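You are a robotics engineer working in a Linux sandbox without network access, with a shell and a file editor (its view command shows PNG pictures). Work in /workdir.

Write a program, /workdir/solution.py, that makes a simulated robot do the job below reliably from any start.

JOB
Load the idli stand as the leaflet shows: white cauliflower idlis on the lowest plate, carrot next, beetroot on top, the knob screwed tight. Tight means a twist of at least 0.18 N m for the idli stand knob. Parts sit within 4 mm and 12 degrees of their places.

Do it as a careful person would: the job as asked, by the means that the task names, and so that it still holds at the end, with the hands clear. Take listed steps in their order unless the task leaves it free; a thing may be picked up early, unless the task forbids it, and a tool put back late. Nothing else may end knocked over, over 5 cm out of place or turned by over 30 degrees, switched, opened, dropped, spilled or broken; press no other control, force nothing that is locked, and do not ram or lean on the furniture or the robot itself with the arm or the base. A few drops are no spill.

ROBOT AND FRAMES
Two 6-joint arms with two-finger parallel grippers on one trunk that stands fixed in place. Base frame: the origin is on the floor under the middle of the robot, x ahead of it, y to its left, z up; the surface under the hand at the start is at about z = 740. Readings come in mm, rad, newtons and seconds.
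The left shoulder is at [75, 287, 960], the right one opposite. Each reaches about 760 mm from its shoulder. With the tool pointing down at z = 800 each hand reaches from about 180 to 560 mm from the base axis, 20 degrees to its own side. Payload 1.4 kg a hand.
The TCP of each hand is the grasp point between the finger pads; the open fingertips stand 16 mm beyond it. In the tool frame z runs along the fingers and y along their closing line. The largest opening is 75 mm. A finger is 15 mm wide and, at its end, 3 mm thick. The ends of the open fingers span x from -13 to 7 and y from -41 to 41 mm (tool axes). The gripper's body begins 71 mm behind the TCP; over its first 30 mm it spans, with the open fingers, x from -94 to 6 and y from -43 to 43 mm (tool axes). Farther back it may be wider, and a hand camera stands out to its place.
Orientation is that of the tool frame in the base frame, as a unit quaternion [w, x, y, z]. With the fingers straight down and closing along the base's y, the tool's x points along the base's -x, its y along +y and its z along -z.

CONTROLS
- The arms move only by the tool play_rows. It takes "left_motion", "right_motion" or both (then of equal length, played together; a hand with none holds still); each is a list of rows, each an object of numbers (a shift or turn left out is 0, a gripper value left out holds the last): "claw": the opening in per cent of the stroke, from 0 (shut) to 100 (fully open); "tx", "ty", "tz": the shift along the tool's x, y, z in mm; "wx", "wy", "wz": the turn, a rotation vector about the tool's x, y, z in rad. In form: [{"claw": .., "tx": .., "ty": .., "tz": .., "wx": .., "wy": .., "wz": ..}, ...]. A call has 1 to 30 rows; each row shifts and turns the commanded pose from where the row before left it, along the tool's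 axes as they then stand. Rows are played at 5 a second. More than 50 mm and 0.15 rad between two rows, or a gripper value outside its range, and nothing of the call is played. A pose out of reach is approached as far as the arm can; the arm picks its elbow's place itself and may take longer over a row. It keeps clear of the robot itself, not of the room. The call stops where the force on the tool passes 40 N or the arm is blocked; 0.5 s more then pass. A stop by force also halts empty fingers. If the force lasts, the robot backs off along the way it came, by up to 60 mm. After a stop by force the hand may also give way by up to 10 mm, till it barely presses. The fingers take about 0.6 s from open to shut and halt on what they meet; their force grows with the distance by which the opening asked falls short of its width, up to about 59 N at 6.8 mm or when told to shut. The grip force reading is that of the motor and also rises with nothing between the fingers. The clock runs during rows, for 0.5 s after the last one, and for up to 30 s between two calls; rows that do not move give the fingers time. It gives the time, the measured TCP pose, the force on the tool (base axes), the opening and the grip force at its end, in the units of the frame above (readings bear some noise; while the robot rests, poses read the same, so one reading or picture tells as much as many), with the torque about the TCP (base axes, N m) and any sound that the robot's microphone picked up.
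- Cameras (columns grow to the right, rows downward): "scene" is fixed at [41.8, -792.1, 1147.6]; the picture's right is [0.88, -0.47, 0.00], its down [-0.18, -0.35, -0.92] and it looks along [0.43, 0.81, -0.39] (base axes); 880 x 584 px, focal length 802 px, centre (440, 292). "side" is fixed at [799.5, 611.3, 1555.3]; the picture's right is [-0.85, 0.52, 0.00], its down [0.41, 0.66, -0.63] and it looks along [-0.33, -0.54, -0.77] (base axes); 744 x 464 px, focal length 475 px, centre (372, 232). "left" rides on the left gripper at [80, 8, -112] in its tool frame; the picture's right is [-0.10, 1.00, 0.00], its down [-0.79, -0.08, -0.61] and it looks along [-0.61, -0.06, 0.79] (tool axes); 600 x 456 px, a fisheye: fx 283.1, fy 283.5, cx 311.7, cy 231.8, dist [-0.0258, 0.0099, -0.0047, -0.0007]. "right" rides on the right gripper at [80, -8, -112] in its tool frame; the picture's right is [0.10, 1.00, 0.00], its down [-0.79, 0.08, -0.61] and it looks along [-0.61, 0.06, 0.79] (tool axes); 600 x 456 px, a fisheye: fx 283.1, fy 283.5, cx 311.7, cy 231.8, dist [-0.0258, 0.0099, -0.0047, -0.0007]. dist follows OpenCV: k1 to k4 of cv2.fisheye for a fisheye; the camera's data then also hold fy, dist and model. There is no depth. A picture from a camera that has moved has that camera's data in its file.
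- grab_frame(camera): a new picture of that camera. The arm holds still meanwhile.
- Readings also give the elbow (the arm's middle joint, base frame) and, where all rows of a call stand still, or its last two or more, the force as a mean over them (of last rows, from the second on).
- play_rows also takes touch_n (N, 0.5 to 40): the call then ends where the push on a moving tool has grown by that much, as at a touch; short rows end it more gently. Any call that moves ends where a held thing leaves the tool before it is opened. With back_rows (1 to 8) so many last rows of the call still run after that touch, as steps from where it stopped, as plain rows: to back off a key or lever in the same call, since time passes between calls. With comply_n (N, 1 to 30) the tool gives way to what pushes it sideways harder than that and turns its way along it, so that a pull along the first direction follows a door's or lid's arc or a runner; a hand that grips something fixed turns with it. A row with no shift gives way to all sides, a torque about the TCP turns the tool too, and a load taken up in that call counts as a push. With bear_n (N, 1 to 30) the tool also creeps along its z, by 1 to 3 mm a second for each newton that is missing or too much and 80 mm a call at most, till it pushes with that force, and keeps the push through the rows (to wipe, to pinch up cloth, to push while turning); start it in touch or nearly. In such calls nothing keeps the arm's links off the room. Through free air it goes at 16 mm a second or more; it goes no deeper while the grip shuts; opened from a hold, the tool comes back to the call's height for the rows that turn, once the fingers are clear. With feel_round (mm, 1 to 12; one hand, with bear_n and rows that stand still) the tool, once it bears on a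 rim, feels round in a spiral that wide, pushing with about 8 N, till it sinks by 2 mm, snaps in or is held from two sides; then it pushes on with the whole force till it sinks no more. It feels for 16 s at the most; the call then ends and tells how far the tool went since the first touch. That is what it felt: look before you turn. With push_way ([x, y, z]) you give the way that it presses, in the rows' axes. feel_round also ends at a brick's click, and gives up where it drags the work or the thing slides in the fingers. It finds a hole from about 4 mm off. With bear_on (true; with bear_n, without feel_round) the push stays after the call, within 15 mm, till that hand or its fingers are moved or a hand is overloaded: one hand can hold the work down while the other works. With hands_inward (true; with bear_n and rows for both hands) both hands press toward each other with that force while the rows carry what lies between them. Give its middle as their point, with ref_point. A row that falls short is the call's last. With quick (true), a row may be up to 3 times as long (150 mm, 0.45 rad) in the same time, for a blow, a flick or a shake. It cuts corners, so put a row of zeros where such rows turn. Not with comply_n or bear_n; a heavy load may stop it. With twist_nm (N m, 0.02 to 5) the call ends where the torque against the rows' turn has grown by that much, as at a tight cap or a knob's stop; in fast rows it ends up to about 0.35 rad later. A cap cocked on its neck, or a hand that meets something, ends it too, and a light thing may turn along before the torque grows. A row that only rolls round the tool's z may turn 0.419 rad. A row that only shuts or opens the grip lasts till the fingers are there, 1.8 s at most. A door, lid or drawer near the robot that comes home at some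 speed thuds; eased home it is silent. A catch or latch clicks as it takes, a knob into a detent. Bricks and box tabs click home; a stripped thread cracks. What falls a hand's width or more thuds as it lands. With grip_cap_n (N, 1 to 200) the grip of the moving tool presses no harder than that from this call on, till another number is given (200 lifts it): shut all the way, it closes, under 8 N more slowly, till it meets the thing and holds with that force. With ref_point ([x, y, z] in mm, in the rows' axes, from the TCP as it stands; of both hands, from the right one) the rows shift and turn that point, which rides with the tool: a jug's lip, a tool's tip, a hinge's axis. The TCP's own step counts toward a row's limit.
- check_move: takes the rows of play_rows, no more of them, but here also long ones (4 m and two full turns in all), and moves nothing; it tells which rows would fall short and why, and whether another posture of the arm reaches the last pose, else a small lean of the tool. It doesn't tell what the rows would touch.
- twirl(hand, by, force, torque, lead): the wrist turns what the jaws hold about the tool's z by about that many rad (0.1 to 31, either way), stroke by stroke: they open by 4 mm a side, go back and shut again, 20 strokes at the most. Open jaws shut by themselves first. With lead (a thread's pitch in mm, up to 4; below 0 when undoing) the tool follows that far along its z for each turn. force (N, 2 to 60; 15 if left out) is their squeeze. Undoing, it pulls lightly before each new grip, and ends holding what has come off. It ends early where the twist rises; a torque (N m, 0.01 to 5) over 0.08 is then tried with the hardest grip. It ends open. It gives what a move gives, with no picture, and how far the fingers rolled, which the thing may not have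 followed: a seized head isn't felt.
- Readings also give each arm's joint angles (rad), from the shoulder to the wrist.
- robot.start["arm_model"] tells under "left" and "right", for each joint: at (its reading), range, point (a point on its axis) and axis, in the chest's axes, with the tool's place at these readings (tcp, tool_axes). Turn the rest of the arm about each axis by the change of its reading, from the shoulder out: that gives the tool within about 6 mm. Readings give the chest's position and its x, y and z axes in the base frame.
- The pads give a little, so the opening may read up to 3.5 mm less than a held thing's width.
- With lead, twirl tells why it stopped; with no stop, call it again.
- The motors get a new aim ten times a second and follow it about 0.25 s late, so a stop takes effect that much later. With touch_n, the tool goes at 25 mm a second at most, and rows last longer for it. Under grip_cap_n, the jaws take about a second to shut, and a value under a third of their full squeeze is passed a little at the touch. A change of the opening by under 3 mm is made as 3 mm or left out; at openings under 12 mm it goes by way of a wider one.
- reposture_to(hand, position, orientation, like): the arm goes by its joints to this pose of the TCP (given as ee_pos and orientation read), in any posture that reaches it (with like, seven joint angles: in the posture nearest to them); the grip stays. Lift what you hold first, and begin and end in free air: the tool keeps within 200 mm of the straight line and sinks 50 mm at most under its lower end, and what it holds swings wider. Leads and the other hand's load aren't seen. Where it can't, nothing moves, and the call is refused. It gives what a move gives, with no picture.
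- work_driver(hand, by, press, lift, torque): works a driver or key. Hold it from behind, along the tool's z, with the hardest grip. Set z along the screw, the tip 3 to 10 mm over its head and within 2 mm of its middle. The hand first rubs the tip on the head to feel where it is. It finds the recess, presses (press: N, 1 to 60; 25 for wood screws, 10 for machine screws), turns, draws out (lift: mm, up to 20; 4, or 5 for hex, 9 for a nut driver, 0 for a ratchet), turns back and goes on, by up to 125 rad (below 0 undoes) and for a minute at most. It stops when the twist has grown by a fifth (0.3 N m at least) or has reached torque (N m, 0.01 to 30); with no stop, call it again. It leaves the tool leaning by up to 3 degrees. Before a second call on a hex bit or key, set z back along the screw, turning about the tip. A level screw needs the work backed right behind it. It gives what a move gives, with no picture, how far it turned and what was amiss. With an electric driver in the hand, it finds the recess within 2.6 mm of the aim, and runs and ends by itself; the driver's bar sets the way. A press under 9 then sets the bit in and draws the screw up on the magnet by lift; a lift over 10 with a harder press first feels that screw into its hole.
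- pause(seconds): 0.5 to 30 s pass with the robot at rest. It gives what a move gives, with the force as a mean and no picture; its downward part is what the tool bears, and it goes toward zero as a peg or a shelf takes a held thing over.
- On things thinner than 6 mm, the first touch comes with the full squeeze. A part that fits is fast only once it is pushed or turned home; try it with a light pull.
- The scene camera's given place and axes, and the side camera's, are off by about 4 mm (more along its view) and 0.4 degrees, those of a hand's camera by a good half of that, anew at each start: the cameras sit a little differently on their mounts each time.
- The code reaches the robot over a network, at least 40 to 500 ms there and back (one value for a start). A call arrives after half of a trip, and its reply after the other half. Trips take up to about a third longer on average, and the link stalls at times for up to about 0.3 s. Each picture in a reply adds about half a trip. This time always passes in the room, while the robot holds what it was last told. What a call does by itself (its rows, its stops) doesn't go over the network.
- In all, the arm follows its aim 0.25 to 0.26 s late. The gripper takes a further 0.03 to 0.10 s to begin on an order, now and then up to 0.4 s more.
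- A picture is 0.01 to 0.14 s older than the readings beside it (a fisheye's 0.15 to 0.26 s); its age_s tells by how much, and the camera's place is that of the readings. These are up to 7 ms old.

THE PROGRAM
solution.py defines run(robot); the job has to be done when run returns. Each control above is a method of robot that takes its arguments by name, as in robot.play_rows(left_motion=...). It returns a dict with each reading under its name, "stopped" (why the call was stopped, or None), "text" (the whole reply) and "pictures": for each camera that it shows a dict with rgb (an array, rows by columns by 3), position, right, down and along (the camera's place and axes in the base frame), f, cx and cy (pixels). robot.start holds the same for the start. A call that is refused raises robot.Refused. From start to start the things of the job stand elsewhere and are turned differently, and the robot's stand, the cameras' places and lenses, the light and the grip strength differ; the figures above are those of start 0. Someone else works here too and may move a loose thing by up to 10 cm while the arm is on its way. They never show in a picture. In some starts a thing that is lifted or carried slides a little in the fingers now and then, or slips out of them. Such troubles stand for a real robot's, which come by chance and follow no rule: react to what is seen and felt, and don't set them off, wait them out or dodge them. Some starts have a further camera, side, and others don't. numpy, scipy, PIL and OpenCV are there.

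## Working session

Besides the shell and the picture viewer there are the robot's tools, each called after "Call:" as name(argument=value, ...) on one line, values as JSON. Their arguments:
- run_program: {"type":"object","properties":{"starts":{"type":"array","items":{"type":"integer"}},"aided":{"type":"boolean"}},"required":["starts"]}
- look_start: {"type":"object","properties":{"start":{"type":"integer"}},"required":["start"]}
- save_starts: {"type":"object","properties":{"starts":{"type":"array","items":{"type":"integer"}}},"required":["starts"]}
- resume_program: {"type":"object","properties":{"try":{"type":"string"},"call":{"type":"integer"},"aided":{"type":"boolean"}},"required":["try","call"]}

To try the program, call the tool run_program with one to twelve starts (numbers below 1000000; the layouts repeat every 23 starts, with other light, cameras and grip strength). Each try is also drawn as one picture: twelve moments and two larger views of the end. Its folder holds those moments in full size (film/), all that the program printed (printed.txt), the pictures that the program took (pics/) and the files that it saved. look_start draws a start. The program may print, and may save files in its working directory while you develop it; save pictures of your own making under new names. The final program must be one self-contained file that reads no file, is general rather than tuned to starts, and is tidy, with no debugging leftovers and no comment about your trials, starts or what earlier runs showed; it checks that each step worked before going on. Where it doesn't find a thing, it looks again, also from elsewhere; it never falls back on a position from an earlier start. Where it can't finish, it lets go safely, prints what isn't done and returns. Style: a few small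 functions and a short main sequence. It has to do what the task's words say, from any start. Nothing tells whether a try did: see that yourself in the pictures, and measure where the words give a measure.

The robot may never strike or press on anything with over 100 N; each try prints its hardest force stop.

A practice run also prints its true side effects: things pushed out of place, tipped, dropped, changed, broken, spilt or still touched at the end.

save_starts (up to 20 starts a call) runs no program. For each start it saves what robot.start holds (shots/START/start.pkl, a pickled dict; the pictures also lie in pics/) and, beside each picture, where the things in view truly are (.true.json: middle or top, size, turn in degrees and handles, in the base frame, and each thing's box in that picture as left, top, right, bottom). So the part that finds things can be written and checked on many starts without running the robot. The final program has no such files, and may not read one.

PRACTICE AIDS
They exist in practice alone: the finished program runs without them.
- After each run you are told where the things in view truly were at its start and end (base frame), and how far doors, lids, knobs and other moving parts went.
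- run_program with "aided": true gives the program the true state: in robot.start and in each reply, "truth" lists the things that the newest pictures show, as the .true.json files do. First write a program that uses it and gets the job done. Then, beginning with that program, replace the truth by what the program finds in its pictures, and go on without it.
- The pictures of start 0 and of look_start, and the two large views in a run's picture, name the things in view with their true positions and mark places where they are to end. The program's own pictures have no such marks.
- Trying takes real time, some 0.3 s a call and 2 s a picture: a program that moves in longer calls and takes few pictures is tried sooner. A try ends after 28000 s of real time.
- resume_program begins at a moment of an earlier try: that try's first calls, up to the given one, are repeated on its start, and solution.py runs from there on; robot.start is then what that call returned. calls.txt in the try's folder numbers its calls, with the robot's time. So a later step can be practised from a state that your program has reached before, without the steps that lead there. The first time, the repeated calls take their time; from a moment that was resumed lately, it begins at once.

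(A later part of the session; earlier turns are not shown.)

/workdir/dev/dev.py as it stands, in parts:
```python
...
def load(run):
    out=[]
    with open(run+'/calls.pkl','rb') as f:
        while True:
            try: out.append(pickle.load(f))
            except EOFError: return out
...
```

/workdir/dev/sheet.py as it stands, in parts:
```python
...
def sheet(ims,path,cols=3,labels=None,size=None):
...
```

```bash
cd /workdir && cat src/g_hold.py src/h_job.py dev/dev.py dev/build.py dev/replay.py dev/sheet.py
```

```text
# ---------------------------------------------------------------- taking and setting down

# For each kind: height of the pads, opening to come with, width when held, squeeze (N), weight (N).
GRIPS = {'spacer': (751.5, 40, 22, 200, 0.3), 'plate': (763.5, 42, 22, 200, 1.5), 'idli': (759.5, 64, 51.5, 4, 0.3),
         'knob': (764.0, 50, 32, 200, 0.3), 'foot': (865.0, 40, 8, 200, 4.4)}
HEADINGS = np.arange(36) * 10 * DEG


class Load:
    """What a hand holds: its middle c, from the pads, and its axes, both in the tool's axes."""

    def __init__(self, arm, thing, yaw):
        p, R = arm.pose()
        self.kind, self.colour, self.width = thing.kind, thing.colour, arm.gap
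        self.c, self.axes = (thing.c - p) @ R * [1, 0, 1], R.T @ rot(2, yaw)

    def hull(self):
        """Points around the load."""
        radius, height, _ = SHAPES[self.kind]
        rims = [(radius + 3) * ring(16) + UP * (z - height) for z in (TABLE, min(TOPS[self.kind], height + 14))]
        return self.c + np.concatenate(rims) @ self.axes.T

    def pose_for(self, c, yaw):
        """The hand's pose that has the load level at c."""
        R = rot(2, yaw) @ self.axes.T
        return c - R @ self.c, R


def grip_point(thing, c=None):
    """Where the pads are when they hold the thing, as it lies or with its middle at c."""
    return (thing.c if c is None else c) + UP * (GRIPS[thing.kind][0] - SHAPES[thing.kind][1])


def costs(arm, thing, points, lean, headings, but):
    """The awkwardness of handling the thing at these points, for each heading."""
    balls, cylinders = hand_balls(GRIPS[thing.kind][1]), obstacles(arm.world, but)
    return np.array([awkwardness(arm, points, tool(h, lean), balls, cylinders) for h in headings])


def choose_grip(arms, thing, goals, leans, turned=None):
    """The easiest (arm, heading, lean, heading at the goal) to bring a thing through the goals, or None.

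    With turned, the thing has to end turned by that much, give or take quarter turns."""
    best, least = None, np.inf
    for arm in arms:
        for rank, lean in enumerate(np.array(leans) * DEG):
            here = costs(arm, thing, [grip_point(thing), grip_point(thing) + HOVER * UP], lean, HEADINGS, thing)
            if here.min() + 0.3 * rank > least:
                continue
            ends = HEADINGS + (turned or 0)
            there = costs(arm, thing, [grip_point(thing, c) for c in goals], lean, ends, thing)
            total = here[:, None] + there + 0.3 * rank + 0.1 * abs(wrap(HEADINGS[:, None] - ends))
            if turned is not None:
                total[np.subtract.outer(range(36), range(36)) % 9 > 0] = np.inf
            i, j = np.unravel_index(total.argmin(), total.shape)
            if total[i, j] < least:
                best, least = (arm, HEADINGS[i], lean, ends[j]), total[i, j]
    dev.log(' grip', thing.kind, thing.c, best and (best[0].name, np.array(best[1:]) / DEG), least)  #dev
    return best


def hover(arms, arm, thing, R):
    """Look at a thing from just above where it is to be taken."""
    for other in arms:
        if other is not arm:
            park(other)
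    was = thing.c
    arm.grip(GRIPS[thing.kind][1])
    travel(arm, grip_point(thing) + HOVER * UP, R)
    view = arm.look()
    if thing.last_seen != arm.world.looks or apart(thing.c, was) > 8:
        raise Trouble(f'the {thing.kind} is not where it was')
    return view


def take(arm, thing, R, yaw):
    """Go down on a thing, grip it and lift it."""
    _, _, width, force, weight = GRIPS[thing.kind]
    p = grip_point(thing)
    arm.line(p, R)
    arm.settle(p, R, 1.5)
    arm.grip(0, force)
    dev.log(' gripped', thing.kind, arm.gap, arm.pose()[0] - p)  #dev
    arm.held, arm.weight = Load(arm, thing, yaw), weight
    arm.world.things.remove(thing)
    arm.line(p + HOVER * UP, R)
    dev.log(' lifted', thing.kind, arm.gap, arm.pose()[0] - p, arm.reply[arm.name + '_wrist_force'])  #dev


def let_go(arm, rise):
    """Take the weight off the arm, open the fingers and go straight up."""
    p, R = arm.pose()
    arm.aim = arm.aim
    load, arm.held, arm.weight = arm.held, None, 0.0
    arm.follow([arm.q])
    arm.grip(GRIPS[load.kind][1], GRIPS[load.kind][3])
    arm.line(p + rise * UP, R)


def set_down(arm, place, yaw):
    """Put the load on the table."""
    load = arm.held
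    c = np.r_[place[:2], SHAPES[load.kind][1]]
    p, R = load.pose_for(c, yaw)
    travel(arm, p + HOVER * UP, R)
    arm.line(p + 5 * UP, R)
    arm.settle(p + 5 * UP, R, 3)
    arm.line(p - 2 * UP, R)
    p, R = arm.pose()
    thing = arm.world.add(load.kind, np.r_[(p + R @ load.c)[:2], c[2]], load.colour, (4, 4, 0.5))
    thing.sightings = 2
    if load.kind == 'foot':
        arm.world.stand = thing
    let_go(arm, HOVER + (25 if load.kind == 'foot' else 0))
    arm.look()
    return thing


# ---------------------------------------------------------------- the job

# Places of the left hand from which the table is looked over: x, y, z, heading and lean in degrees.
OUTLOOKS = [(380, 300, 970, 180, -10), (400, 250, 950, -100, 20), (350, 120, 965, -115, 12), (350, 40, 970, 170, -12),
            (470, 110, 965, 165, -25), (490, 330, 930, 180, -20), (330, 340, 890, 100, 20), (300, 380, 890, -100, 20)]
FIRST_SEAT, SPACER, HUB = 752.0, 16.0, 28.0


def survey(arm):
    """Look the table over from one arm's side."""
    for x, y, z, heading, lean in OUTLOOKS:
        q = within_reach(arm, np.array([x, y * arm.side, z], float), tool(heading * arm.side * DEG, lean * DEG))
        if q is not None:
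            arm.follow([q], 45)
            arm.look()
    park(arm)


def short(value, least):
    return np.maximum(least - value, 0)


def cheapest(cost):
    if not np.isfinite(cost.min()):
        raise Trouble('there is no room on the table')
    return CELLS[np.unravel_index(cost.argmin(), cost.shape)]


def choose_site(world):
    """A place for the stand that both hands reach well."""
    reach = np.sort([distances(shoulder(side)) for side in (1, -1)], 0)
    cost = np.where(world.room() < 68, np.inf, short(400, reach[0]) + short(460, reach[1]) + short(CELLS[..., 0], 310))
    for t in world.things:
        if t is not world.stand:
            d = distances(t.c)
            cost += {'plate': 0.3 * short(d, 190) + np.where(d < 152, np.inf, 0), 'idli': 0.3 * short(d, 180)}.get(t.kind, 8 * (d < 145))
    return cheapest(cost)


def choose_parking(world, thing, site):
    """A free place for a small part, near a hand and away from the stand's site."""
    reach = np.min([distances(shoulder(side)) for side in (1, -1)], 0)
    room = world.room()
    for t in world.things:
        if t is not thing:
            room = np.minimum(room, distances(t.c) - SHAPES[t.kind][0])
    cost = 4 * short(room, 45) + 3 * short(distances(site), 165) + short(490, reach) + short(CELLS[..., 0], 280) + short(reach, 250)
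    return cheapest(np.where((room < 26) | (distances(site) < 95), np.inf, cost + 0.05 * distances(thing.c)))


def shift(arms, thing, site):
    """Move a part to a better place on the table."""
    place = choose_parking(arms[0].world, thing, site)
    c = np.r_[place[:2], thing.c[2]]
    grip = choose_grip(arms, thing, [c, c + HOVER * UP], (0, -15, -30, -40, -48))
    arm, heading, lean, end = grip
    hover(arms, arm, thing, tool(heading, lean))
    take(arm, thing, tool(heading, lean), heading)
    arm.look()
    set_down(arm, place, end)


def place_stand(arms, site):
    """Carry the stand to the site by its square rod, which also tells how the rod is turned."""
    world = arms[0].world
    stand = world.stand
    c = np.r_[site[:2], stand.c[2]]
    outward = site - shoulder(-1)
    yaw = np.arctan2(outward[1], outward[0]) + np.pi
    arm = min(arms, key=lambda a: apart(stand.c, shoulder(a.side)))
    outward = stand.c - shoulder(arm.side)
    radial = np.arctan2(outward[1], outward[0]) + np.pi
    lean = -35 * DEG if apart(stand.c, shoulder(arm.side)) < 570 else -50 * DEG
    for offset in (0, 30, -30):
        heading = radial + offset * DEG
        R = tool(heading, lean)
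        stand = world.stand
        arm.grip(40)
        travel(arm, grip_point(stand) + 70 * UP, R)
        arm.look()
        stand = world.stand
        p = grip_point(stand)
        arm.line(p, R)
        arm.settle(p, R, 1.5)
        arm.grip(0)
        dev.log(' rod', arm.gap)  #dev
        if arm.gap < 8.6:
            break
        arm.grip(40)
        arm.line(p + 70 * UP, R)
    arm.held, arm.weight = Load(arm, stand, heading), 4.4
    world.things.remove(stand)
    world.stand = None
    arm.line(p + HOVER * UP, R)
    dev.log(' lifted', arm.gap, arm.pose()[0] - p, arm.reply[arm.name + '_wrist_force'])  #dev
    outward = site - shoulder(arm.side)
    end = np.arctan2(outward[1], outward[0]) + np.pi
    end += wrap(yaw - end, np.pi / 2)
    set_down(arm, site, end)
    world.rod_yaw = end


def thread_on(arms, kind, seat):
    """Put a spacer or a plate over the rod and lower it to the seat."""
    world = arms[0].world
    rise = SHAPES[kind][1] - TABLE
    lowest = max(seat, 790 - (GRIPS[kind][0] - TABLE))
    leans = (20, 25, 15) if seat < 830 else (20, 10, 0)
    loose = sorted((t for t in world.all(kind) if t is not world.stand), key=lambda t: apart(t.c, world.stand.c))
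    for thing in loose:
        goals = [np.r_[world.stand.c[:2], z + rise] for z in (ROD_TOP + 20, lowest)]
        turned = None
        if kind == 'plate':
            grip = choose_grip(arms, thing, goals, leans)
            if not grip:
                continue
            thing.yaw = hover(arms, grip[0], thing, tool(*grip[1:3])).plate_yaw(thing.sighting.c)
            turned = world.rod_yaw - thing.yaw
        grip = choose_grip(arms, thing, goals, leans, turned)
        if grip:
            break
    arm, heading, lean, end = grip
    view = hover(arms, arm, thing, tool(heading, lean))
    yaw = heading
    if kind == 'plate':
        yaw = view.plate_yaw(thing.sighting.c)
        end = end + yaw - heading
        end += wrap(world.rod_yaw - end, np.pi / 2)
    else:
        end = end
    take(arm, thing, tool(heading, lean), yaw)
    arm.look()

    def pose(z):
        return arm.held.pose_for(np.r_[world.stand.c[:2], z + rise], end)
    travel(arm, *pose(ROD_TOP + 20))
    arm.look()
    for attempt in range(5):
        arm.line(*pose(ROD_TOP + 5))
        arm.settle(*pose(ROD_TOP + 5), 0.7)
        arm.look()
        arm.settle(*pose(ROD_TOP + 5), 0.7)
        arm.line(*pose(ROD_TOP - 12))
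        off = arm.pose()[0] - pose(ROD_TOP - 12)[0]
        dev.log(' entry', off, arm.gap)  #dev
        arm.look()
        if off[2] < 6:
            break
    arm.line(*pose(ROD_TOP - 45))
    dev.log(' shoulder', arm.pose()[0] - pose(ROD_TOP - 45)[0], arm.gap)  #dev
    arm.look()
    arm.line(*pose(lowest))
    dev.log(' down', arm.pose()[0] - pose(lowest)[0], arm.gap)  #dev
    arm.look()
    let_go(arm, ROD_TOP + 25 - arm.pose()[0][2])
    if kind == 'plate':
        old = world.stand
        world.things.remove(old)
        world.stand = world.add('plate', np.r_[old.c[:2], seat + rise], None, (1.5, 1.5, 3))
        world.stack = []
    else:
        world.stack.append([0, 0, 12, seat + SPACER])
    view = arm.look()
    if kind == 'plate':
        dev.log(' plate at', world.stand.c, world.stand.last_seen == world.looks, world.rod_yaw / DEG % 90, view.plate_yaw(world.stand.c))  #dev


def serve(arms, colour, cup):
    """Put an idli into a cup of the top plate."""
    world = arms[0].world
    offset = rot(2, world.rod_yaw) @ cup

    def goal():
        return world.stand.c + offset + 7 * UP
    for thing in sorted(world.all('idli', colour), key=lambda t: apart(t.c, world.stand.c)):
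        grip = choose_grip(arms[1:], thing, [goal(), goal() + 30 * UP, np.r_[goal()[:2], ROD_TOP + 20]], (0, -10, 10, -20, -30))
        if grip:
            break
    arm, heading, lean, end = grip
    hover(arms, arm, thing, tool(heading, lean))
    take(arm, thing, tool(heading, lean), heading)
    arm.look()
    travel(arm, *arm.held.pose_for(goal() + 35 * UP, end))
    arm.look()
    p, R = arm.held.pose_for(goal(), end)
    arm.line(p + 3 * UP, R)
    arm.settle(p + 1 * UP, R, 1.2)
    arm.look()
    let_go(arm, 45)
    world.stack.append([*offset[:2], 26, goal()[2] + 8])
    arm.look()


import pickle,os,time,json,traceback,numpy as np,cv2
np.set_printoptions(precision=1,suppress=True,linewidth=220)
F=None; RB=None; SHOW=None
def fmt(a):
    if isinstance(a,(float,np.floating)): return '%.2f'%a
    if isinstance(a,(list,tuple)): return '['+' '.join(map(fmt,a))+']'
    return str(a)
def log(*a):
    s=f'{RB.n if RB else 0:4d} '+' '.join(map(fmt,a))
    if F: F.write(s+'\n'); F.flush()
    else: print(s)
def looked(arm,v):
    W=arm.world
    log('  look',W.looks,arm.name,arm.pose()[0],''.join(t.kind[0] if t.sightings>1 else t.kind[0].upper() for t,s in v.pairs),len(W.things),'local',W.x[arm.slot[6:12]]*1e3)
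    if SHOW: SHOW(arm,v)
def draw(v,W):
    m=v.lens['rgb'].copy()
    for t in W.things:
        if np.hypot(*(t.c-v.t)[:2])>3*(v.t[2]-740): continue
        cv2.polylines(m,[np.int32(v.outline(t.kind,t.c)*16)],True,(255,0,0) if t.last_seen==W.looks else (0,0,255),1,cv2.LINE_AA,4)
    return m
def light(r):
    r=dict(r)
    if 'pictures' in r: r['pictures']={c:dict(p,rgb=cv2.imencode('.png',p['rgb'])[1]) for c,p in r['pictures'].items()}
    return r
def load(run):
    out=[]
    with open(run+'/calls.pkl','rb') as f:
        while True:
            try: out.append(pickle.load(f))
            except EOFError: return out
class End(BaseException): pass
class Tape:
    """Logs the robot's calls; can first replay the calls of an earlier run."""
    def __init__(s,robot,replay=None,upto=10**9,write=True):
        global F,RB; RB=s
        s.robot,s.n,s.old,s.upto,s.f=robot,0,load(replay) if replay else [],upto,None
        s.Refused=robot.Refused if robot else type('Refused',(Exception,),{})
        if write: F=open('log.txt','w'); s.f=open('calls.pkl','wb')
        s.start=s.next('start',{})
    def next(s,name,kw):
        if s.n<len(s.old) and s.n<=s.upto:
            e=s.old[s.n]
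            if e['name']!=name: raise End(f'replay diverged at {s.n}: {name} for {e["name"]}')
            r=dict(e['r'])
            if 'pictures' in r: r['pictures']={c:dict(p,rgb=cv2.imdecode(p['rgb'],1)) for c,p in r['pictures'].items()}
        elif s.robot is None: raise End('end of tape')
        else:
            r=s.robot.start if name=='start' else getattr(s.robot,name)(**kw)
            e=dict(name=name,kw=kw,r=light(r),dir=os.getcwd(),k=s.n)
        if s.f: pickle.dump(e,s.f); s.f.flush()
        if r.get('stopped'): log('STOPPED',r['stopped'])
        ex=[l for l in r.get('text','').split('\n') if l and not l.startswith(('left_','right_','chest','t:')) and 'joints allow' not in l]
        if ex and name not in('start','grab_frame'): log('TEXT',name,ex)
        if r.get('truth'): s.truth=r['truth']['things'] if isinstance(r['truth'],dict) else r['truth']
        s.n+=1; return r
    def __getattr__(s,name):
        if name.startswith('_') or name=='truth': raise AttributeError(name)
        return lambda **kw:s.next(name,kw)
import glob,re
def build(): return ''.join(open(f).read() for f in sorted(glob.glob('/workdir/src/[a-z]_*.py')))
if __name__=='__main__':
    s=build(); open('/workdir/dev/core.py','w').write(s.replace('import cv2\n','import cv2\nimport dev\n',1))
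import os; os.environ['OMP_NUM_THREADS']=os.environ['OPENBLAS_NUM_THREADS']='1'
import sys; sys.path.insert(0,'/workdir/dev')
import dev; from core import *; from sheet import sheet
def looks(run,upto=10**9):
    """Feed a run's readings and pictures to a fresh map, ignoring what the program did."""
    rb=dev.Tape(None,run,write=False); W=World(); A={n:Arm(rb,n,W) for n in('left','right')}
    while rb.n<min(len(rb.old),upto):
        e=rb.old[rb.n]
        if e['name']=='grab_frame' and e['kw']['camera'] in A: a=A[e['kw']['camera']]; yield rb.n,a,a.look(),W,rb
        else:
            r=rb.next(e['name'],{})
            if 'left_ee_pos' in r:
                for a in A.values(): a.note(r)
def ortho(v,c,half,step,R=np.eye(3)):
    a=np.arange(-half,half+1e-6,step); G=np.stack([*np.meshgrid(a,-a),np.zeros((len(a),)*2)],-1)@R.T+c
    return v.at(v.lens['rgb'],v.project(G))
import cv2,numpy as np
def sheet(ims,path,cols=3,labels=None,size=None):
    h,w=size[::-1] if size else ims[0].shape[:2]; out=[]
    for i,m in enumerate(ims):
        m=np.ascontiguousarray(m)
        if m.ndim==2: m=np.dstack([m]*3)
        m=cv2.resize(np.clip(m,0,255).astype(np.uint8),(w,h),interpolation=cv2.INTER_CUBIC)
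        if labels: cv2.putText(m,str(labels[i]),(4,16),0,.55,(255,255,0),1,cv2.LINE_AA)
        out.append(m)
    while len(out)%cols: out.append(out[0]*0)
    cv2.imwrite(path,np.vstack([np.hstack(out[i:i+cols]) for i in range(0,len(out),cols)])[...,::-1])
```

```bash
cd /workdir && ls runs runs/009_start0 && grep -v "look \|yaw \|travel" runs/009_start0/log.txt | cut -c1-220 | head -190
```

```text
runs:
003_start0
004_start0
004_start1
004_start2
005_start0
006_start0
007_start0
007_start20
008_start0
008_start1
009_start0

runs/009_start0:
calls.pkl
calls.txt
film
film.png
log.txt
pics
printed.txt
solution.py
   4    pruned spacer [ 235.9 -206.7  755. ] 1 True
   4    pruned spacer [349.  -65.8 755. ] 1 True
   4    pruned spacer [349.  -65.8 755. ] 1 True
  41 [[plate 8] [plate 8] [foot 14] [idli 7] [idli 9] [idli 9] [idli 9] [idli 8] [idli 12] [spacer 4] [spacer 10] [spacer 8] [spacer 8] [idli 10] [plate 10] [idli 10] [knob 5] [idli 3] [idli 5] [idli 5] [idli 6]]
  41 site [312.  28. 740.]
  41  grip spacer [276.5  23.6 755.1] [left [220.   0. 220.]] 3.91
  45    settle [-1.7  1.3 -0.3] [0.2 0.4 0. ]
  46    settle [ 0.2  0.1 -1. ] [-0.1 -0.1  0. ]
  47  gripped spacer 21.30 [ 0.5 -0.2 -0.8]
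  48  lifted spacer 21.30 [-0.7  0.  54.4] [0.70 0.00 -1.60]
  51    settle [ 0.2 -0.4  0.7] [-0.2  0.2  0.1]
  56  grip knob [355.1  15.9 767.6] [left [120.   0. 120.]] 3.24
  60    settle [ 0.6 -0.7 -0.4] [ 0.  -0.1  0.2]
  61  gripped knob 31.90 [ 0.  -0.1 -1. ]
  62  lifted knob 31.90 [-0.4 -1.1 54.5] [0.60 -0.90 -1.60]
  65    settle [-1.5  1.1  0.4] [0.1 0.1 0.5]
  70  grip spacer [274.4 -24.4 755. ] [left [130.   0. 130.]] 3.92
  74    settle [ 0.1 -1.3  1.2] [-0.1 -0.1  0. ]
  75  gripped spacer 21.30 [ 0.2 -0.7  0.5]
  76  lifted spacer 20.90 [-0.1 -0.3 53.8] [-0.20 -0.20 -1.80]
  79    settle [-0.9 -0.7 -0.5] [ 0.1 -0.2 -0.4]
  88    settle [-1.7 -1.2  0.4] [-0.  -0.1 -0.4]
  89    settle [0.7 1.2 1.6] [ 0.6 -0.8  0.2]
  90  rod 10.60
  96    settle [-2.6  0.5  0.8] [-0.1 -0.  -0.2]
  97    settle [0.6 0.2 2.1] [-0.1 -0.9  0. ]
  98    settle [-3.4  0.4 -0.4] [-0.1  0.3  0. ]
  99    settle [0.  0.6 1.9] [-0.1 -0.7  0.6]
 100    settle [-2.   1.2 -0.2] [ 0.3  0.1 -0. ]
 101    settle [ 2.2 -0.9  2.3] [-0.1 -0.9  0. ]
 103  rod 8.00
 104  lifted 7.60 [ 1.6 -1.4 57.5] [0.80 0.00 -6.10]
 106    settle [ 0.7  1.  -0.8] [ 0.  -0.3  0.1]
 111 TRUE [[i stand foot [324.  22. 825.] -125.00 0]] 52.47
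 111  grip spacer [346.  -62.9 754.8] [right [140.   0. 140.]] 3.99
 117    settle [-1.8  1.9  0.1] [ 0.2 -0.   0.3]
 118    settle [-0.8 -0.8 -1.2] [-0.6 -0.4  0.3]
 119  gripped spacer 20.50 [-0.6 -0.7 -1.2]
 120  lifted spacer 20.50 [-0.7 -0.1 55.1] [-1.10 -0.30 -1.60]
 123    settle [ 0.3 -0.8 -0.1] [ 0.2  0.3 -0.1]
 128  grip spacer [443.3 -73.3 755. ] [right [300.  25. 120.]] 5.58
 132    settle [-1.7 -0.8 -0.4] [-0.2  0.2 -0.1]
 133    settle [ 0.5  1.4 -0.9] [ 0.3 -0.3 -0. ]
 134  gripped spacer 21.70 [ 0.8  1.1 -1.4]
 135  lifted spacer 21.70 [-0.3 -1.7 52.6] [-0.70 -0.80 -1.50]
 140    settle [-0.7 -1.4 -3.1] [-0.3  0.2 -0.2]
 141    settle [-2.9 -0.2 -3. ] [-0.3  0.4  0.1]
 142    settle [-0.6 -0.4 -0.1] [-0.3  0.   0.1]
 143    settle [1.2 1.  0. ] [ 0.1 -0.5  0.1]
 144    settle [ 0.3 -0.2 -0.4] [-0.3 -0.3  0.1]
 145    settle [-0.5 -0.4 -1.2] [-0.4 -0.1  0.2]
 146  entry [-1.1  0.2  1.7] 21.70
 148  shoulder [-0.6  0.2  0.9] 21.70
 150  down [-1.4  0.9  1.3] 21.70
 155 TRUE [[i stand foot [324.  23. 825.] -126.00 0] [spacer [324.  22. 758.] -126.00 0]]
 155  grip plate [320.4 228.1 754.3] [left [240.  25. 240.]] 4.32
 160  grip plate [320.4 228.  754.1] [left [280.  25. 243.]] 4.38
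 164    settle [-0.6  0.3 -0.1] [-0.  -0.4  0.1]
 165  gripped plate 21.30 [-2.4 -0.2  0.1]
 166  lifted plate 21.30 [-0.4 -0.6 54. ] [0.10 1.10 -2.50]
 170    settle [ 1.  -1.6  0.8] [-0.1 -0.1  0. ]
 171    settle [-0.3  0.3 -1.3] [0.5 0.2 0. ]
 172    settle [ 0.3  0.9 -2. ] [ 0.6 -0.   0. ]
 173    settle [ 0.4 -0.4 -2.1] [ 0.  -0.1 -0. ]
 174    settle [-0.4 -0.3 -0.4] [ 0.   0.1 -0. ]
 175  entry [-0.3  0.3 -0.9] 21.30
 177  shoulder [ 0.2 -0.   1.3] 21.30
 179  down [ 0.  -0.3  0.8] 21.30
 184  plate at [314.8  25.4 780.5] True 52.47 0.93
 184 TRUE [[i stand foot [323.  23. 825.] -126.00 0] [idli plate [323.  23. 780.] -127.00 0] [spacer [323.  22. 758.] -126.00 0]]
 184  grip idli [ 330.7 -151.5  757.4] [right [310.   0. 310.]] 12.69
 190    settle [-0.5  0.3 -1.3] [0.1 0.2 0.5]
 191  gripped idli 49.00 [-1.2 -2.4 -3.1]
 192  lifted idli 49.40 [ 0.2  0.  55.5] [1.90 -0.10 -1.90]
 196    settle [-0.2  0.7  3.9] [ 0.   0.  -0.2]
 197    settle [-0.1 -0.2 -0.6] [ 0.  -0.1  0. ]
 202  grip idli [ 406.4 -224.4  757.4] [right [180.   0. 120.]] 13.43
 206    settle [ 0.8 -0.1  2.3] [ 0.1 -0.2 -0.3]
 207    settle [-1.4 -1.7 -1.2] [-0.3  0.4  0.4]
 208    settle [ 1.8  0.2 -1.7] [ 0.3 -0.3  0.4]
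 209    settle [-1.7  0.2 -1.1] [0.3 0.5 0.4]
 210    settle [ 0.5  0.1 -1.5] [ 0.2 -0.   0.5]
 211  gripped idli 49.80 [ 0.2 -0.3 -2.2]
 212  lifted idli 49.80 [ 1.5  0.2 53.7] [1.50 -0.20 -1.50]
 216    settle [-0.5 -0.2  0.5] [-0.  -0.2 -0. ]
 221  grip idli [ 481.7 -297.8  757.2] [right [120.   0. 130.]] 14.64
 225    settle [ 0.6 -1.2  0.4] [-0. -0.  0.]
 226  gripped idli 49.00 [-0.5 -1.1 -2.1]
 227  lifted idli 49.00 [-0.8  1.  54.4] [-0.90 -0.20 -1.80]
 231    settle [0.5 1.4 2.5] [ 0.1 -0.1  0.3]
 232    settle [-2.  -0.1 -0.4] [0.1 0.3 0.2]
 233    settle [ 0.1 -0.3 -1.6] [-0.1 -0.3  0.1]
 238  grip idli [ 410.1 -374.4  757.3] [right [150.   0. 340.]] 14.69
 242    settle [-1.8  1.4 -1.6] [ 0.2  0.2 -0. ]
 243    settle [-0.2  0.2 -2.7] [-0.2 -0.1 -0.1]
 244    settle [-0.1  1.2  0.2] [0.3 0.  0.5]
 245  gripped idli 49.80 [1.  0.2 0.4]
 246  lifted idli 49.80 [ 0.4 -0.6 52.3] [1.00 -0.90 -1.30]
 251    settle [-0.7  0.1  0.3] [-0.1 -0.2  0.2]
 256 TRUE [[i stand foot [323.  23. 825.] -126.00 0] [idli plate [323.  23. 780.] -127.00 0] [iflower idli [275.  16. 784.] -96.00 2] [iflower idli [330. -26. 784.] -54.00 1] [iflower idli [317.  71. 784.] 123.00 2] [ifl
 256  grip spacer [447.  125.5 754.7] [left [240.  20. 230.]] 5.35
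 262    settle [ 1.6 -1.3  2.2] [ 0.1 -0.2 -0.2]
 263    settle [0.5 0.1 0.3] [-0.2 -0.1  0.2]
 264  gripped spacer 20.90 [ 0.2  0.1 -0.6]
 265  lifted spacer 20.90 [ 0.7  0.1 53.4] [-0.20 0.60 -0.40]
 269    settle [-0.2 -0.6  1.7] [ 0.  -0.1  0.2]
 270    settle [-0.6 -0.5  2. ] [ 0.  -0.1 -0. ]
 271    settle [ 0.2  0.5 -1.2] [-0.3  0.2  0.1]
 272  entry [ 0.2  1.  -2.5] 20.10
 274  shoulder [ 0.2 -1.2 -0.9] 20.10
 276  down [ 0.6 -0.5 -0.6] 20.10
 281 TRUE [[i stand foot [322.  21. 825.] -126.00 0] [idli plate [322.  21. 780.] -127.00 0] [iflower idli [274.  14. 784.] -96.00 2] [iflower idli [329. -27. 784.] -54.00 1] [iflower idli [316.  70. 784.] 123.00 2] [ifl
 281  grip plate [514.  234.2 753.7] [left [260.  20. 240.]] 3.94
 284  grip plate [513.9 234.2 753.7] [left [ 90.  20. 380.]] 4.14
 288    settle [-0.5 -0.8 -0.1] [-0.  -0.2 -0.3]
 289  gripped plate 21.30 [-0.8  0.3  0. ]
 290  lifted plate 21.30 [ 1.2 -0.4 54.2] [4.60 -1.90 -2.30]
 294    settle [ 0.5 -0.4 -1.2] [-0.1 -0.  -0.1]
 295    settle [ 0.6 -0.6 -1.1] [-0.1 -0.1 -0. ]
 296    settle [-0.2  1.2 -2.9] [0.2 0.1 0.1]
 297    settle [-0.5  1.7 -1.8] [0.2 0.1 0.1]
 298    settle [0.2 0.3 0.5] [-0.  -0.   0.1]
 299  entry [ 0.  -0.6  1.1] 21.30
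 301  shoulder [-0.7 -0.9  0.2] 21.30
 303  down [-0.8 -0.7 -0.5] 21.30
 308  plate at [314.3  25.1 824.4] True 52.47 0.93
 308 TRUE [[i stand foot [322.  21. 825.] -126.00 0] [idli plate [322.  21. 780.] -127.00 0] [iflower idli [274.  14. 784.] -96.00 2] [iflower idli [329. -27. 784.] -54.00 1] [iflower idli [316.  70. 784.] 123.00 2] [ifl
 308  grip idli [ 478.5 -147.4  757.6] [right [230.   0. 310.]] 12.71
 314    settle [-1.1 -0.5  0.3] [-0.   0.   0.2]
 315  gripped idli 51.30 [-1.7 -1.7 -3.3]
 316  lifted idli 51.30 [-0.7  0.5 54.9] [0.30 0.80 -1.10]
 320    settle [ 1.1 -1.4  0.4] [-0.1 -0.  -0.1]
 321    settle [ 0.3  0.1 -0.7] [ 0.5  0.5 -0.2]
 326  grip idli [ 332.8 -226.2  757.5] [right [100.   0. 120.]] 12.18
 331    settle [-2.7  0.1 -1.7] [0.1 0.  0. ]
 332    settle [ 0.2 -0.7 -3.4] [-0.  -0.6 -0.1]
 333    settle [-0.6 -0.1 -0.3] [ 0.1 -0.2 -0.1]
 334  gripped idli 51.30 [-0.5  2.3  0.6]
 335  lifted idli 51.30 [-0.3 -0.8 55.7] [0.60 0.30 -1.90]
 339    settle [ 0.5  0.1 -1.7] [-0.3  0.2 -0.1]
 344  grip idli [ 408.5 -299.1  757.5] [right [150.   0. 130.]] 13.75
 348    settle [-2.8  0.4  0.3] [ 0.1  0.1 -0.4]
 349    settle [-1.4 -0.5 -0.9] [-0.2 -0.3 -0.4]
 350    settle [-0.  -0.1 -1.5] [-0.1 -0.7 -0.4]
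 351  gripped idli 50.20 [ 0.5  0.6 -2.1]
 352  lifted idli 50.20 [-1.3 -0.4 55.4] [0.30 0.30 -1.20]
 356    settle [0.2 1.1 0.8] [-0.2 -0.1  0. ]
 361  grip idli [ 336.8 -376.   757.4] [right [260.   0. 340.]] 13.86
 365    settle [-0.7  0.6 -1. ] [ 0. -0.  0.]
 366  gripped idli 50.90 [-1.1  0.6 -1.8]
 367  lifted idli 50.90 [-1.2  0.1 55.2] [-1.80 0.30 -1.70]
 371    settle [-0.4  0.9  1.8] [-0.1 -0.2 -0.1]
 376 TRUE [[i stand foot [322.  21. 825.] -126.00 0] [idli plate [322.  21. 780.] -127.00 0] [iflower idli [274.  14. 784.] -96.00 2] [iflower idli [329. -27. 784.] -54.00 1] [iflower idli [316.  70. 784.] 123.00 2] [ifl
 376  grip spacer [ 230.7 -202.3  754.3] [left [220.  20. 230.]] 5.72
 382    settle [-0.2 -0.5  2. ] [ 0.   0.  -0.1]
 383    settle [-0.9  1.1 -3. ] [0.1 0.1 0. ]
 384    settle [-1.6  2.1 -1.5] [ 0.3  0.2 -0.2]
 385    settle [ 0.3 -1.1 -2.1] [-0.5 -0.3 -0.2]
 386    settle [-1.  -0.1 -1.5] [0.  0.3 0.1]
 387  gripped spacer 21.70 [-1.  -0.1 -1.5]
 388  lifted spacer 21.70 [-0.  -0.4 50.6] [2.10 -3.90 -2.00]
 389    pruned idli [ 334.8 -301.   757.5] 38 True
 392    settle [ 0.3  1.2 -2. ] [0.2 0.4 0.3]
 393    settle [-0.1 -0.6 -0.3] [-0.1 -0.1 -0.1]
 394    settle [-1.1 -0.6 -1. ] [-0.   0.1 -0.2]
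 395    settle [ 0.3 -0.4 -1.7] [ 0.1 -0.3 -0.2]
 396  entry [ 0.2 -0.9 -1.6] 21.70
 398  shoulder [2.3 0.4 0.6] 21.70
 400  down [2.5 0.8 0.6] 21.70
 405 TRUE [[i stand foot [322.  21. 825.] -126.00 0] [spacer [322.  21. 846.] -44.00 0] [idli plate [322.  21. 780.] -127.00 0] [iflower idli [274.  14. 784.] -96.00 2] [iflower idli [329. -27. 784.] -54.00 1] [iflower i
 405  grip plate [412.1 388.7 753.9] [left [250.  20. 240.]] 3.72
 408  grip plate [412.1 388.7 753.9] [left [260.   20.  237.5]] 3.79
 412    settle [-2.8 -1.  -1.1] [-0.4  0.4 -0.2]
 413    settle [-2.3 -1.  -1.2] [-0.4  0.2 -0.2]
 414    settle [-1.8 -1.  -1.2] [-0.5  0.1 -0.2]
 415    settle [-1.8 -1.  -1.2] [-0.5  0.1 -0.2]
 416    settle [-1.8 -1.  -1.2] [-0.5  0.1 -0.2]
 417    settle [-1.8 -1.  -1.2] [-0.5  0.1 -0.2]
 419  gripped plate 20.90 [-0.2 -1.4 -1.1]
 420  lifted plate 20.90 [ 1.7  1.3 56.9] [1.40 1.20 -2.50]
 424    settle [ 0.2 -0.9 -1. ] [-0.   0.  -0.1]
 425    settle [-0.1  1.1 -1.6] [0.5 0.2 0.1]
 426    settle [ 0.8 -0.1 -2. ] [0.1 0.  0.1]
 427    settle [-0.2 -0.  -0.9] [ 0.   0.2 -0.2]
 428    settle [ 0.2  0.2 -1.5] [ 0.1  0.2 -0.1]
 429  entry [ 0.7  0.1 -1.3] 20.90
 431  shoulder [ 0.7 -0.6 -0.8] 20.90
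 433  down [ 0.1 -1.1 -0.4] 20.90
 438  plate at [314.2  24.9 868.4] True 52.47 0.91
 438 TRUE [[i stand foot [322.  21. 825.] -126.00 0] [spacer [322.  21. 846.] -44.00 0] [idli plate [322.  21. 780.] -127.00 0] [iflower idli [274.  14. 784.] -96.00 2] [iflower idli [329. -27. 784.] -54.00 1] [iflower i
```

View /workdir/runs/009_start0/film.png

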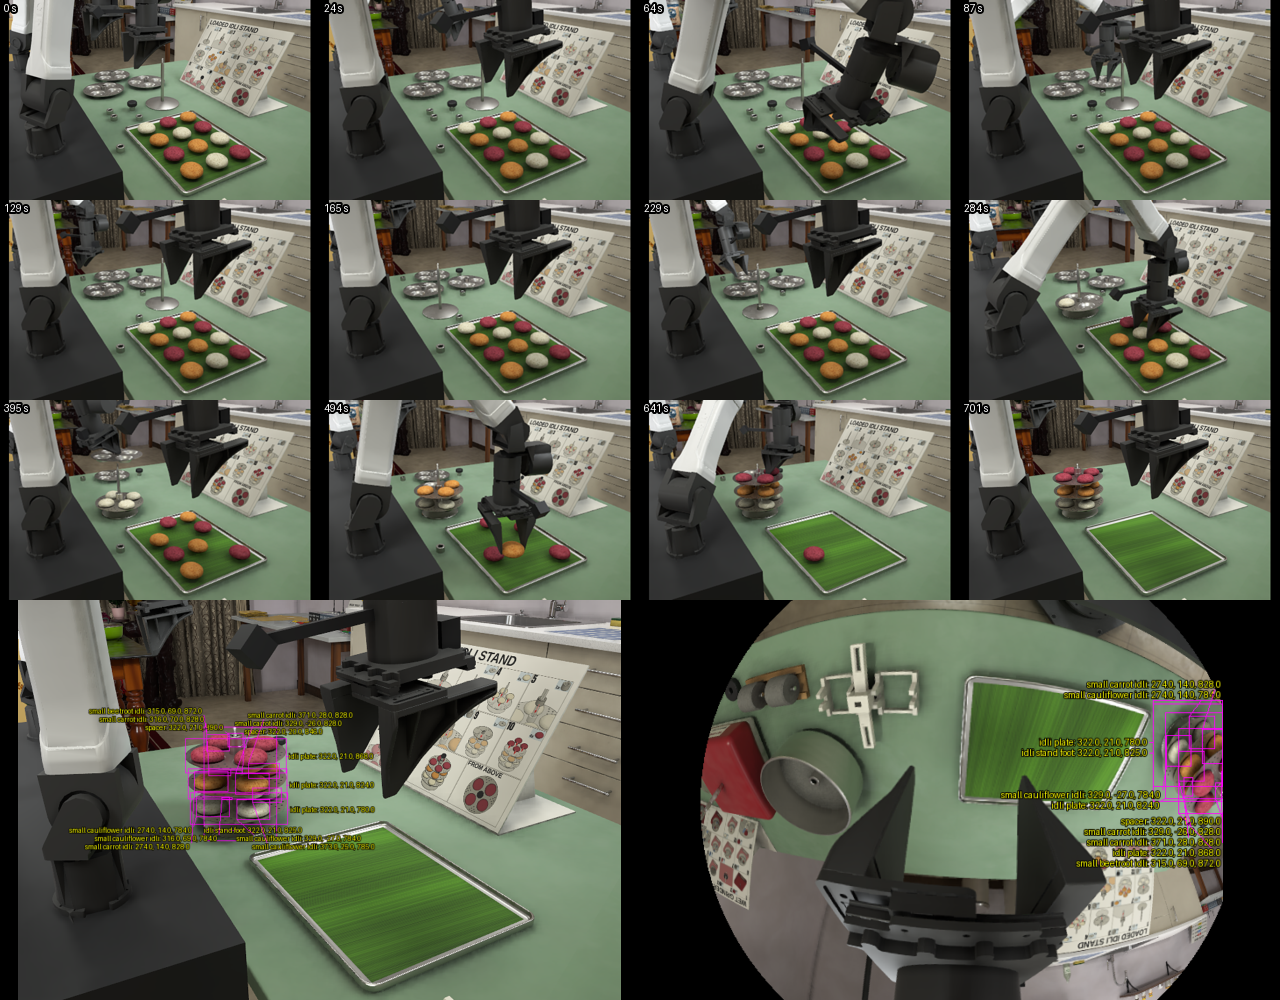

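```bash
cd /workdir && grep -v "look \|yaw \|travel" runs/009_start0/log.txt | cut -c1-200 | tail -45; cat > tmp/s1.py <<'E'
import sys; sys.path.insert(0,'/workdir/dev')
import dev,cv2,numpy as np; from sheet import sheet
L=dev.load('runs/009_start0')
idx=[i for i,e in enumerate(L) if e['name']=='grab_frame']
print(idx)
def pic(n):
    i=max(k for k in idx if k<n); return i,cv2.imdecode(list(L[i]['r']['pictures'].values())[0]['rgb'],1)
ims=[pic(n) for n in (63,136,138,147,167,169,176,180,184,193,195,198)]
sheet([m for _,m in ims],'/workdir/tmp/a.png',3,[i for i,_ in ims])
E
python3 tmp/s1.py
```

```text
 438  plate at [314.2  24.9 868.4] True 52.47 0.91
 438 TRUE [[i stand foot [322.  21. 825.] -126.00 0] [spacer [322.  21. 846.] -44.00 0] [idli plate [322.  21. 780.] -127.00 0] [iflower idli [274.  14. 784.] -96.00 2] [iflower idli [329. -27. 784.] 
 438  grip idli [ 404.9 -149.4  757.7] [right [160.   0. 160.]] 12.24
 444    settle [1.7 1.8 0.6] [ 0.3 -0.2  0.2]
 445    settle [-0.8 -0.   0.9] [-0.1  0.3  0.2]
 446  gripped idli 50.90 [-1.5 -1.   0.9]
 447  lifted idli 50.90 [-0.1 -0.1 51.5] [-1.80 0.70 -1.50]
 451    settle [-0.6 -0.6  2.3] [-0.1  0.1  0.3]
 452    settle [-0.5 -0.2 -1.6] [ 0.1 -0.  -0. ]
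 457  grip idli [ 480.6 -222.2  757.6] [right [120.   0. 120.]] 12.12
 461    settle [ 0.3 -1.2  0.7] [-0.2 -0.2 -0.3]
 462  gripped idli 51.70 [-0.7 -0.4 -1.9]
 463  lifted idli 51.70 [ 1.3 -0.7 53.1] [1.90 0.20 -1.40]
 464    pruned idli [ 334.8 -302.1  756.4] 15 True
 467    settle [ 1.1 -0.9  0.4] [-0.3  0.1 -0.3]
 468    settle [ 0.3  0.2 -0.5] [ 0.2  0.3 -0.3]
 473  grip idli [ 484.3 -372.1  758.1] [right [130.   0. 130.]] 13.53
 477    settle [ 0.4 -2.9  1.1] [-0.  -0.2 -0.2]
 478    settle [-3.2  1.4  0.8] [ 1.2  0.4 -0.2]
 479    settle [ 0.2 -0.9 -0.3] [-0.  -0.2  0. ]
 480  gripped idli 50.90 [ 1.6 -0.7 -0.4]
 481  lifted idli 50.90 [-1.  -0.2 53.6] [-1.90 -0.80 -2.10]
 485    settle [-0.9 -0.3  0.2] [-0.2 -0.   0. ]
 490  grip idli [ 333.6 -304.5  757.2] [right [120.   0. 120.]] 12.95
 494    settle [-0.9  0.8  1. ] [ 0.1  0.1 -0.4]
 495  gripped idli 50.20 [-2.1  1.5 -1.2]
 496  lifted idli 50.20 [-2.8 -0.1 54.9] [0.70 0.30 -1.90]
 500    settle [ 0.2 -0.8 -0.6] [-0.3  0.1 -0.1]
 505 TRUE [[i stand foot [322.  21. 825.] -126.00 0] [spacer [322.  21. 846.] -44.00 0] [idli plate [322.  21. 780.] -127.00 0] [iflower idli [274.  14. 784.] -96.00 2] [iflower idli [329. -27. 784.] 
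 505  grip spacer [281.8 413.2 756.1] [left [230.  20. 230.]] 5.30
 511    settle [-3.3 -0.1 -0.1] [-0.3  0.5  0.3]
 512    settle [-0.3  0.7 -1.1] [-0.3 -0.4  0.5]
 513  gripped spacer 20.50 [-0.6  0.4 -0.8]
 514  lifted spacer 20.50 [ 0.7  0.3 55.1] [0.40 1.50 -2.40]
 518    settle [-0.   0.9 -1.2] [0.3 0.  0.1]
 519    settle [ 0.8 -0.9 -0.6] [-0.2 -0.1  0.3]
 520    settle [-1.3  1.  -0.7] [0.3 0.5 0.3]
 521    settle [ 0.4 -0.1 -0.9] [0.  0.1 0.4]
 522    settle [ 1.1  1.1 -1.4] [ 0.3 -0.   0.5]
 523    settle [-0.4  0.7 -0.8] [-0.1  0.5  0.6]
 524    settle [-0.4 -0.5 -0.8] [-0.4  0.7  0.6]
 525  entry [ 0.6  1.  -1.6] 20.50
 527  shoulder [-1.3 -2.  14.3] 20.50
 529  down [ 0.2  0.7 -0.7] 20.50
 534 TRUE [[i stand foot [322.  21. 825.] -126.00 0] [spacer [322.  20. 846.] -44.00 0] [idli plate [322.  21. 780.] -127.00 0] [iflower idli [274.  14. 784.] -96.00 2] [iflower idli [329. -27. 784.] 
[1, 3, 6, 8, 10, 12, 14, 16, 18, 20, 24, 26, 28, 30, 32, 34, 36, 38, 43, 48, 55, 58, 62, 69, 72, 76, 83, 86, 94, 110, 115, 120, 127, 130, 135, 138, 144, 146, 148, 150, 154, 159, 162, 166, 168, 171, 175, 177, 179, 183, 188, 192, 194, 197, 201, 204, 212, 214, 216, 220, 223, 227, 229, 233, 237, 240, 246, 249, 251, 255, 260, 265, 267, 269, 272, 274, 276, 280, 283, 286, 290, 292, 294, 299, 301, 303, 307, 312, 316, 318, 321, 325, 329, 335, 337, 339, 343, 346, 352, 354, 356, 360, 363, 367, 369, 371, 375, 380, 388, 390, 393, 396, 398, 400, 404, 407, 410, 420, 422, 427, 429, 431, 433, 437, 442, 447, 449, 452, 456, 459, 463, 465, 468, 472, 475, 481, 483, 485, 489, 492, 496, 498, 500, 504, 509, 514, 516, 521, 525, 527, 529, 533]
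```

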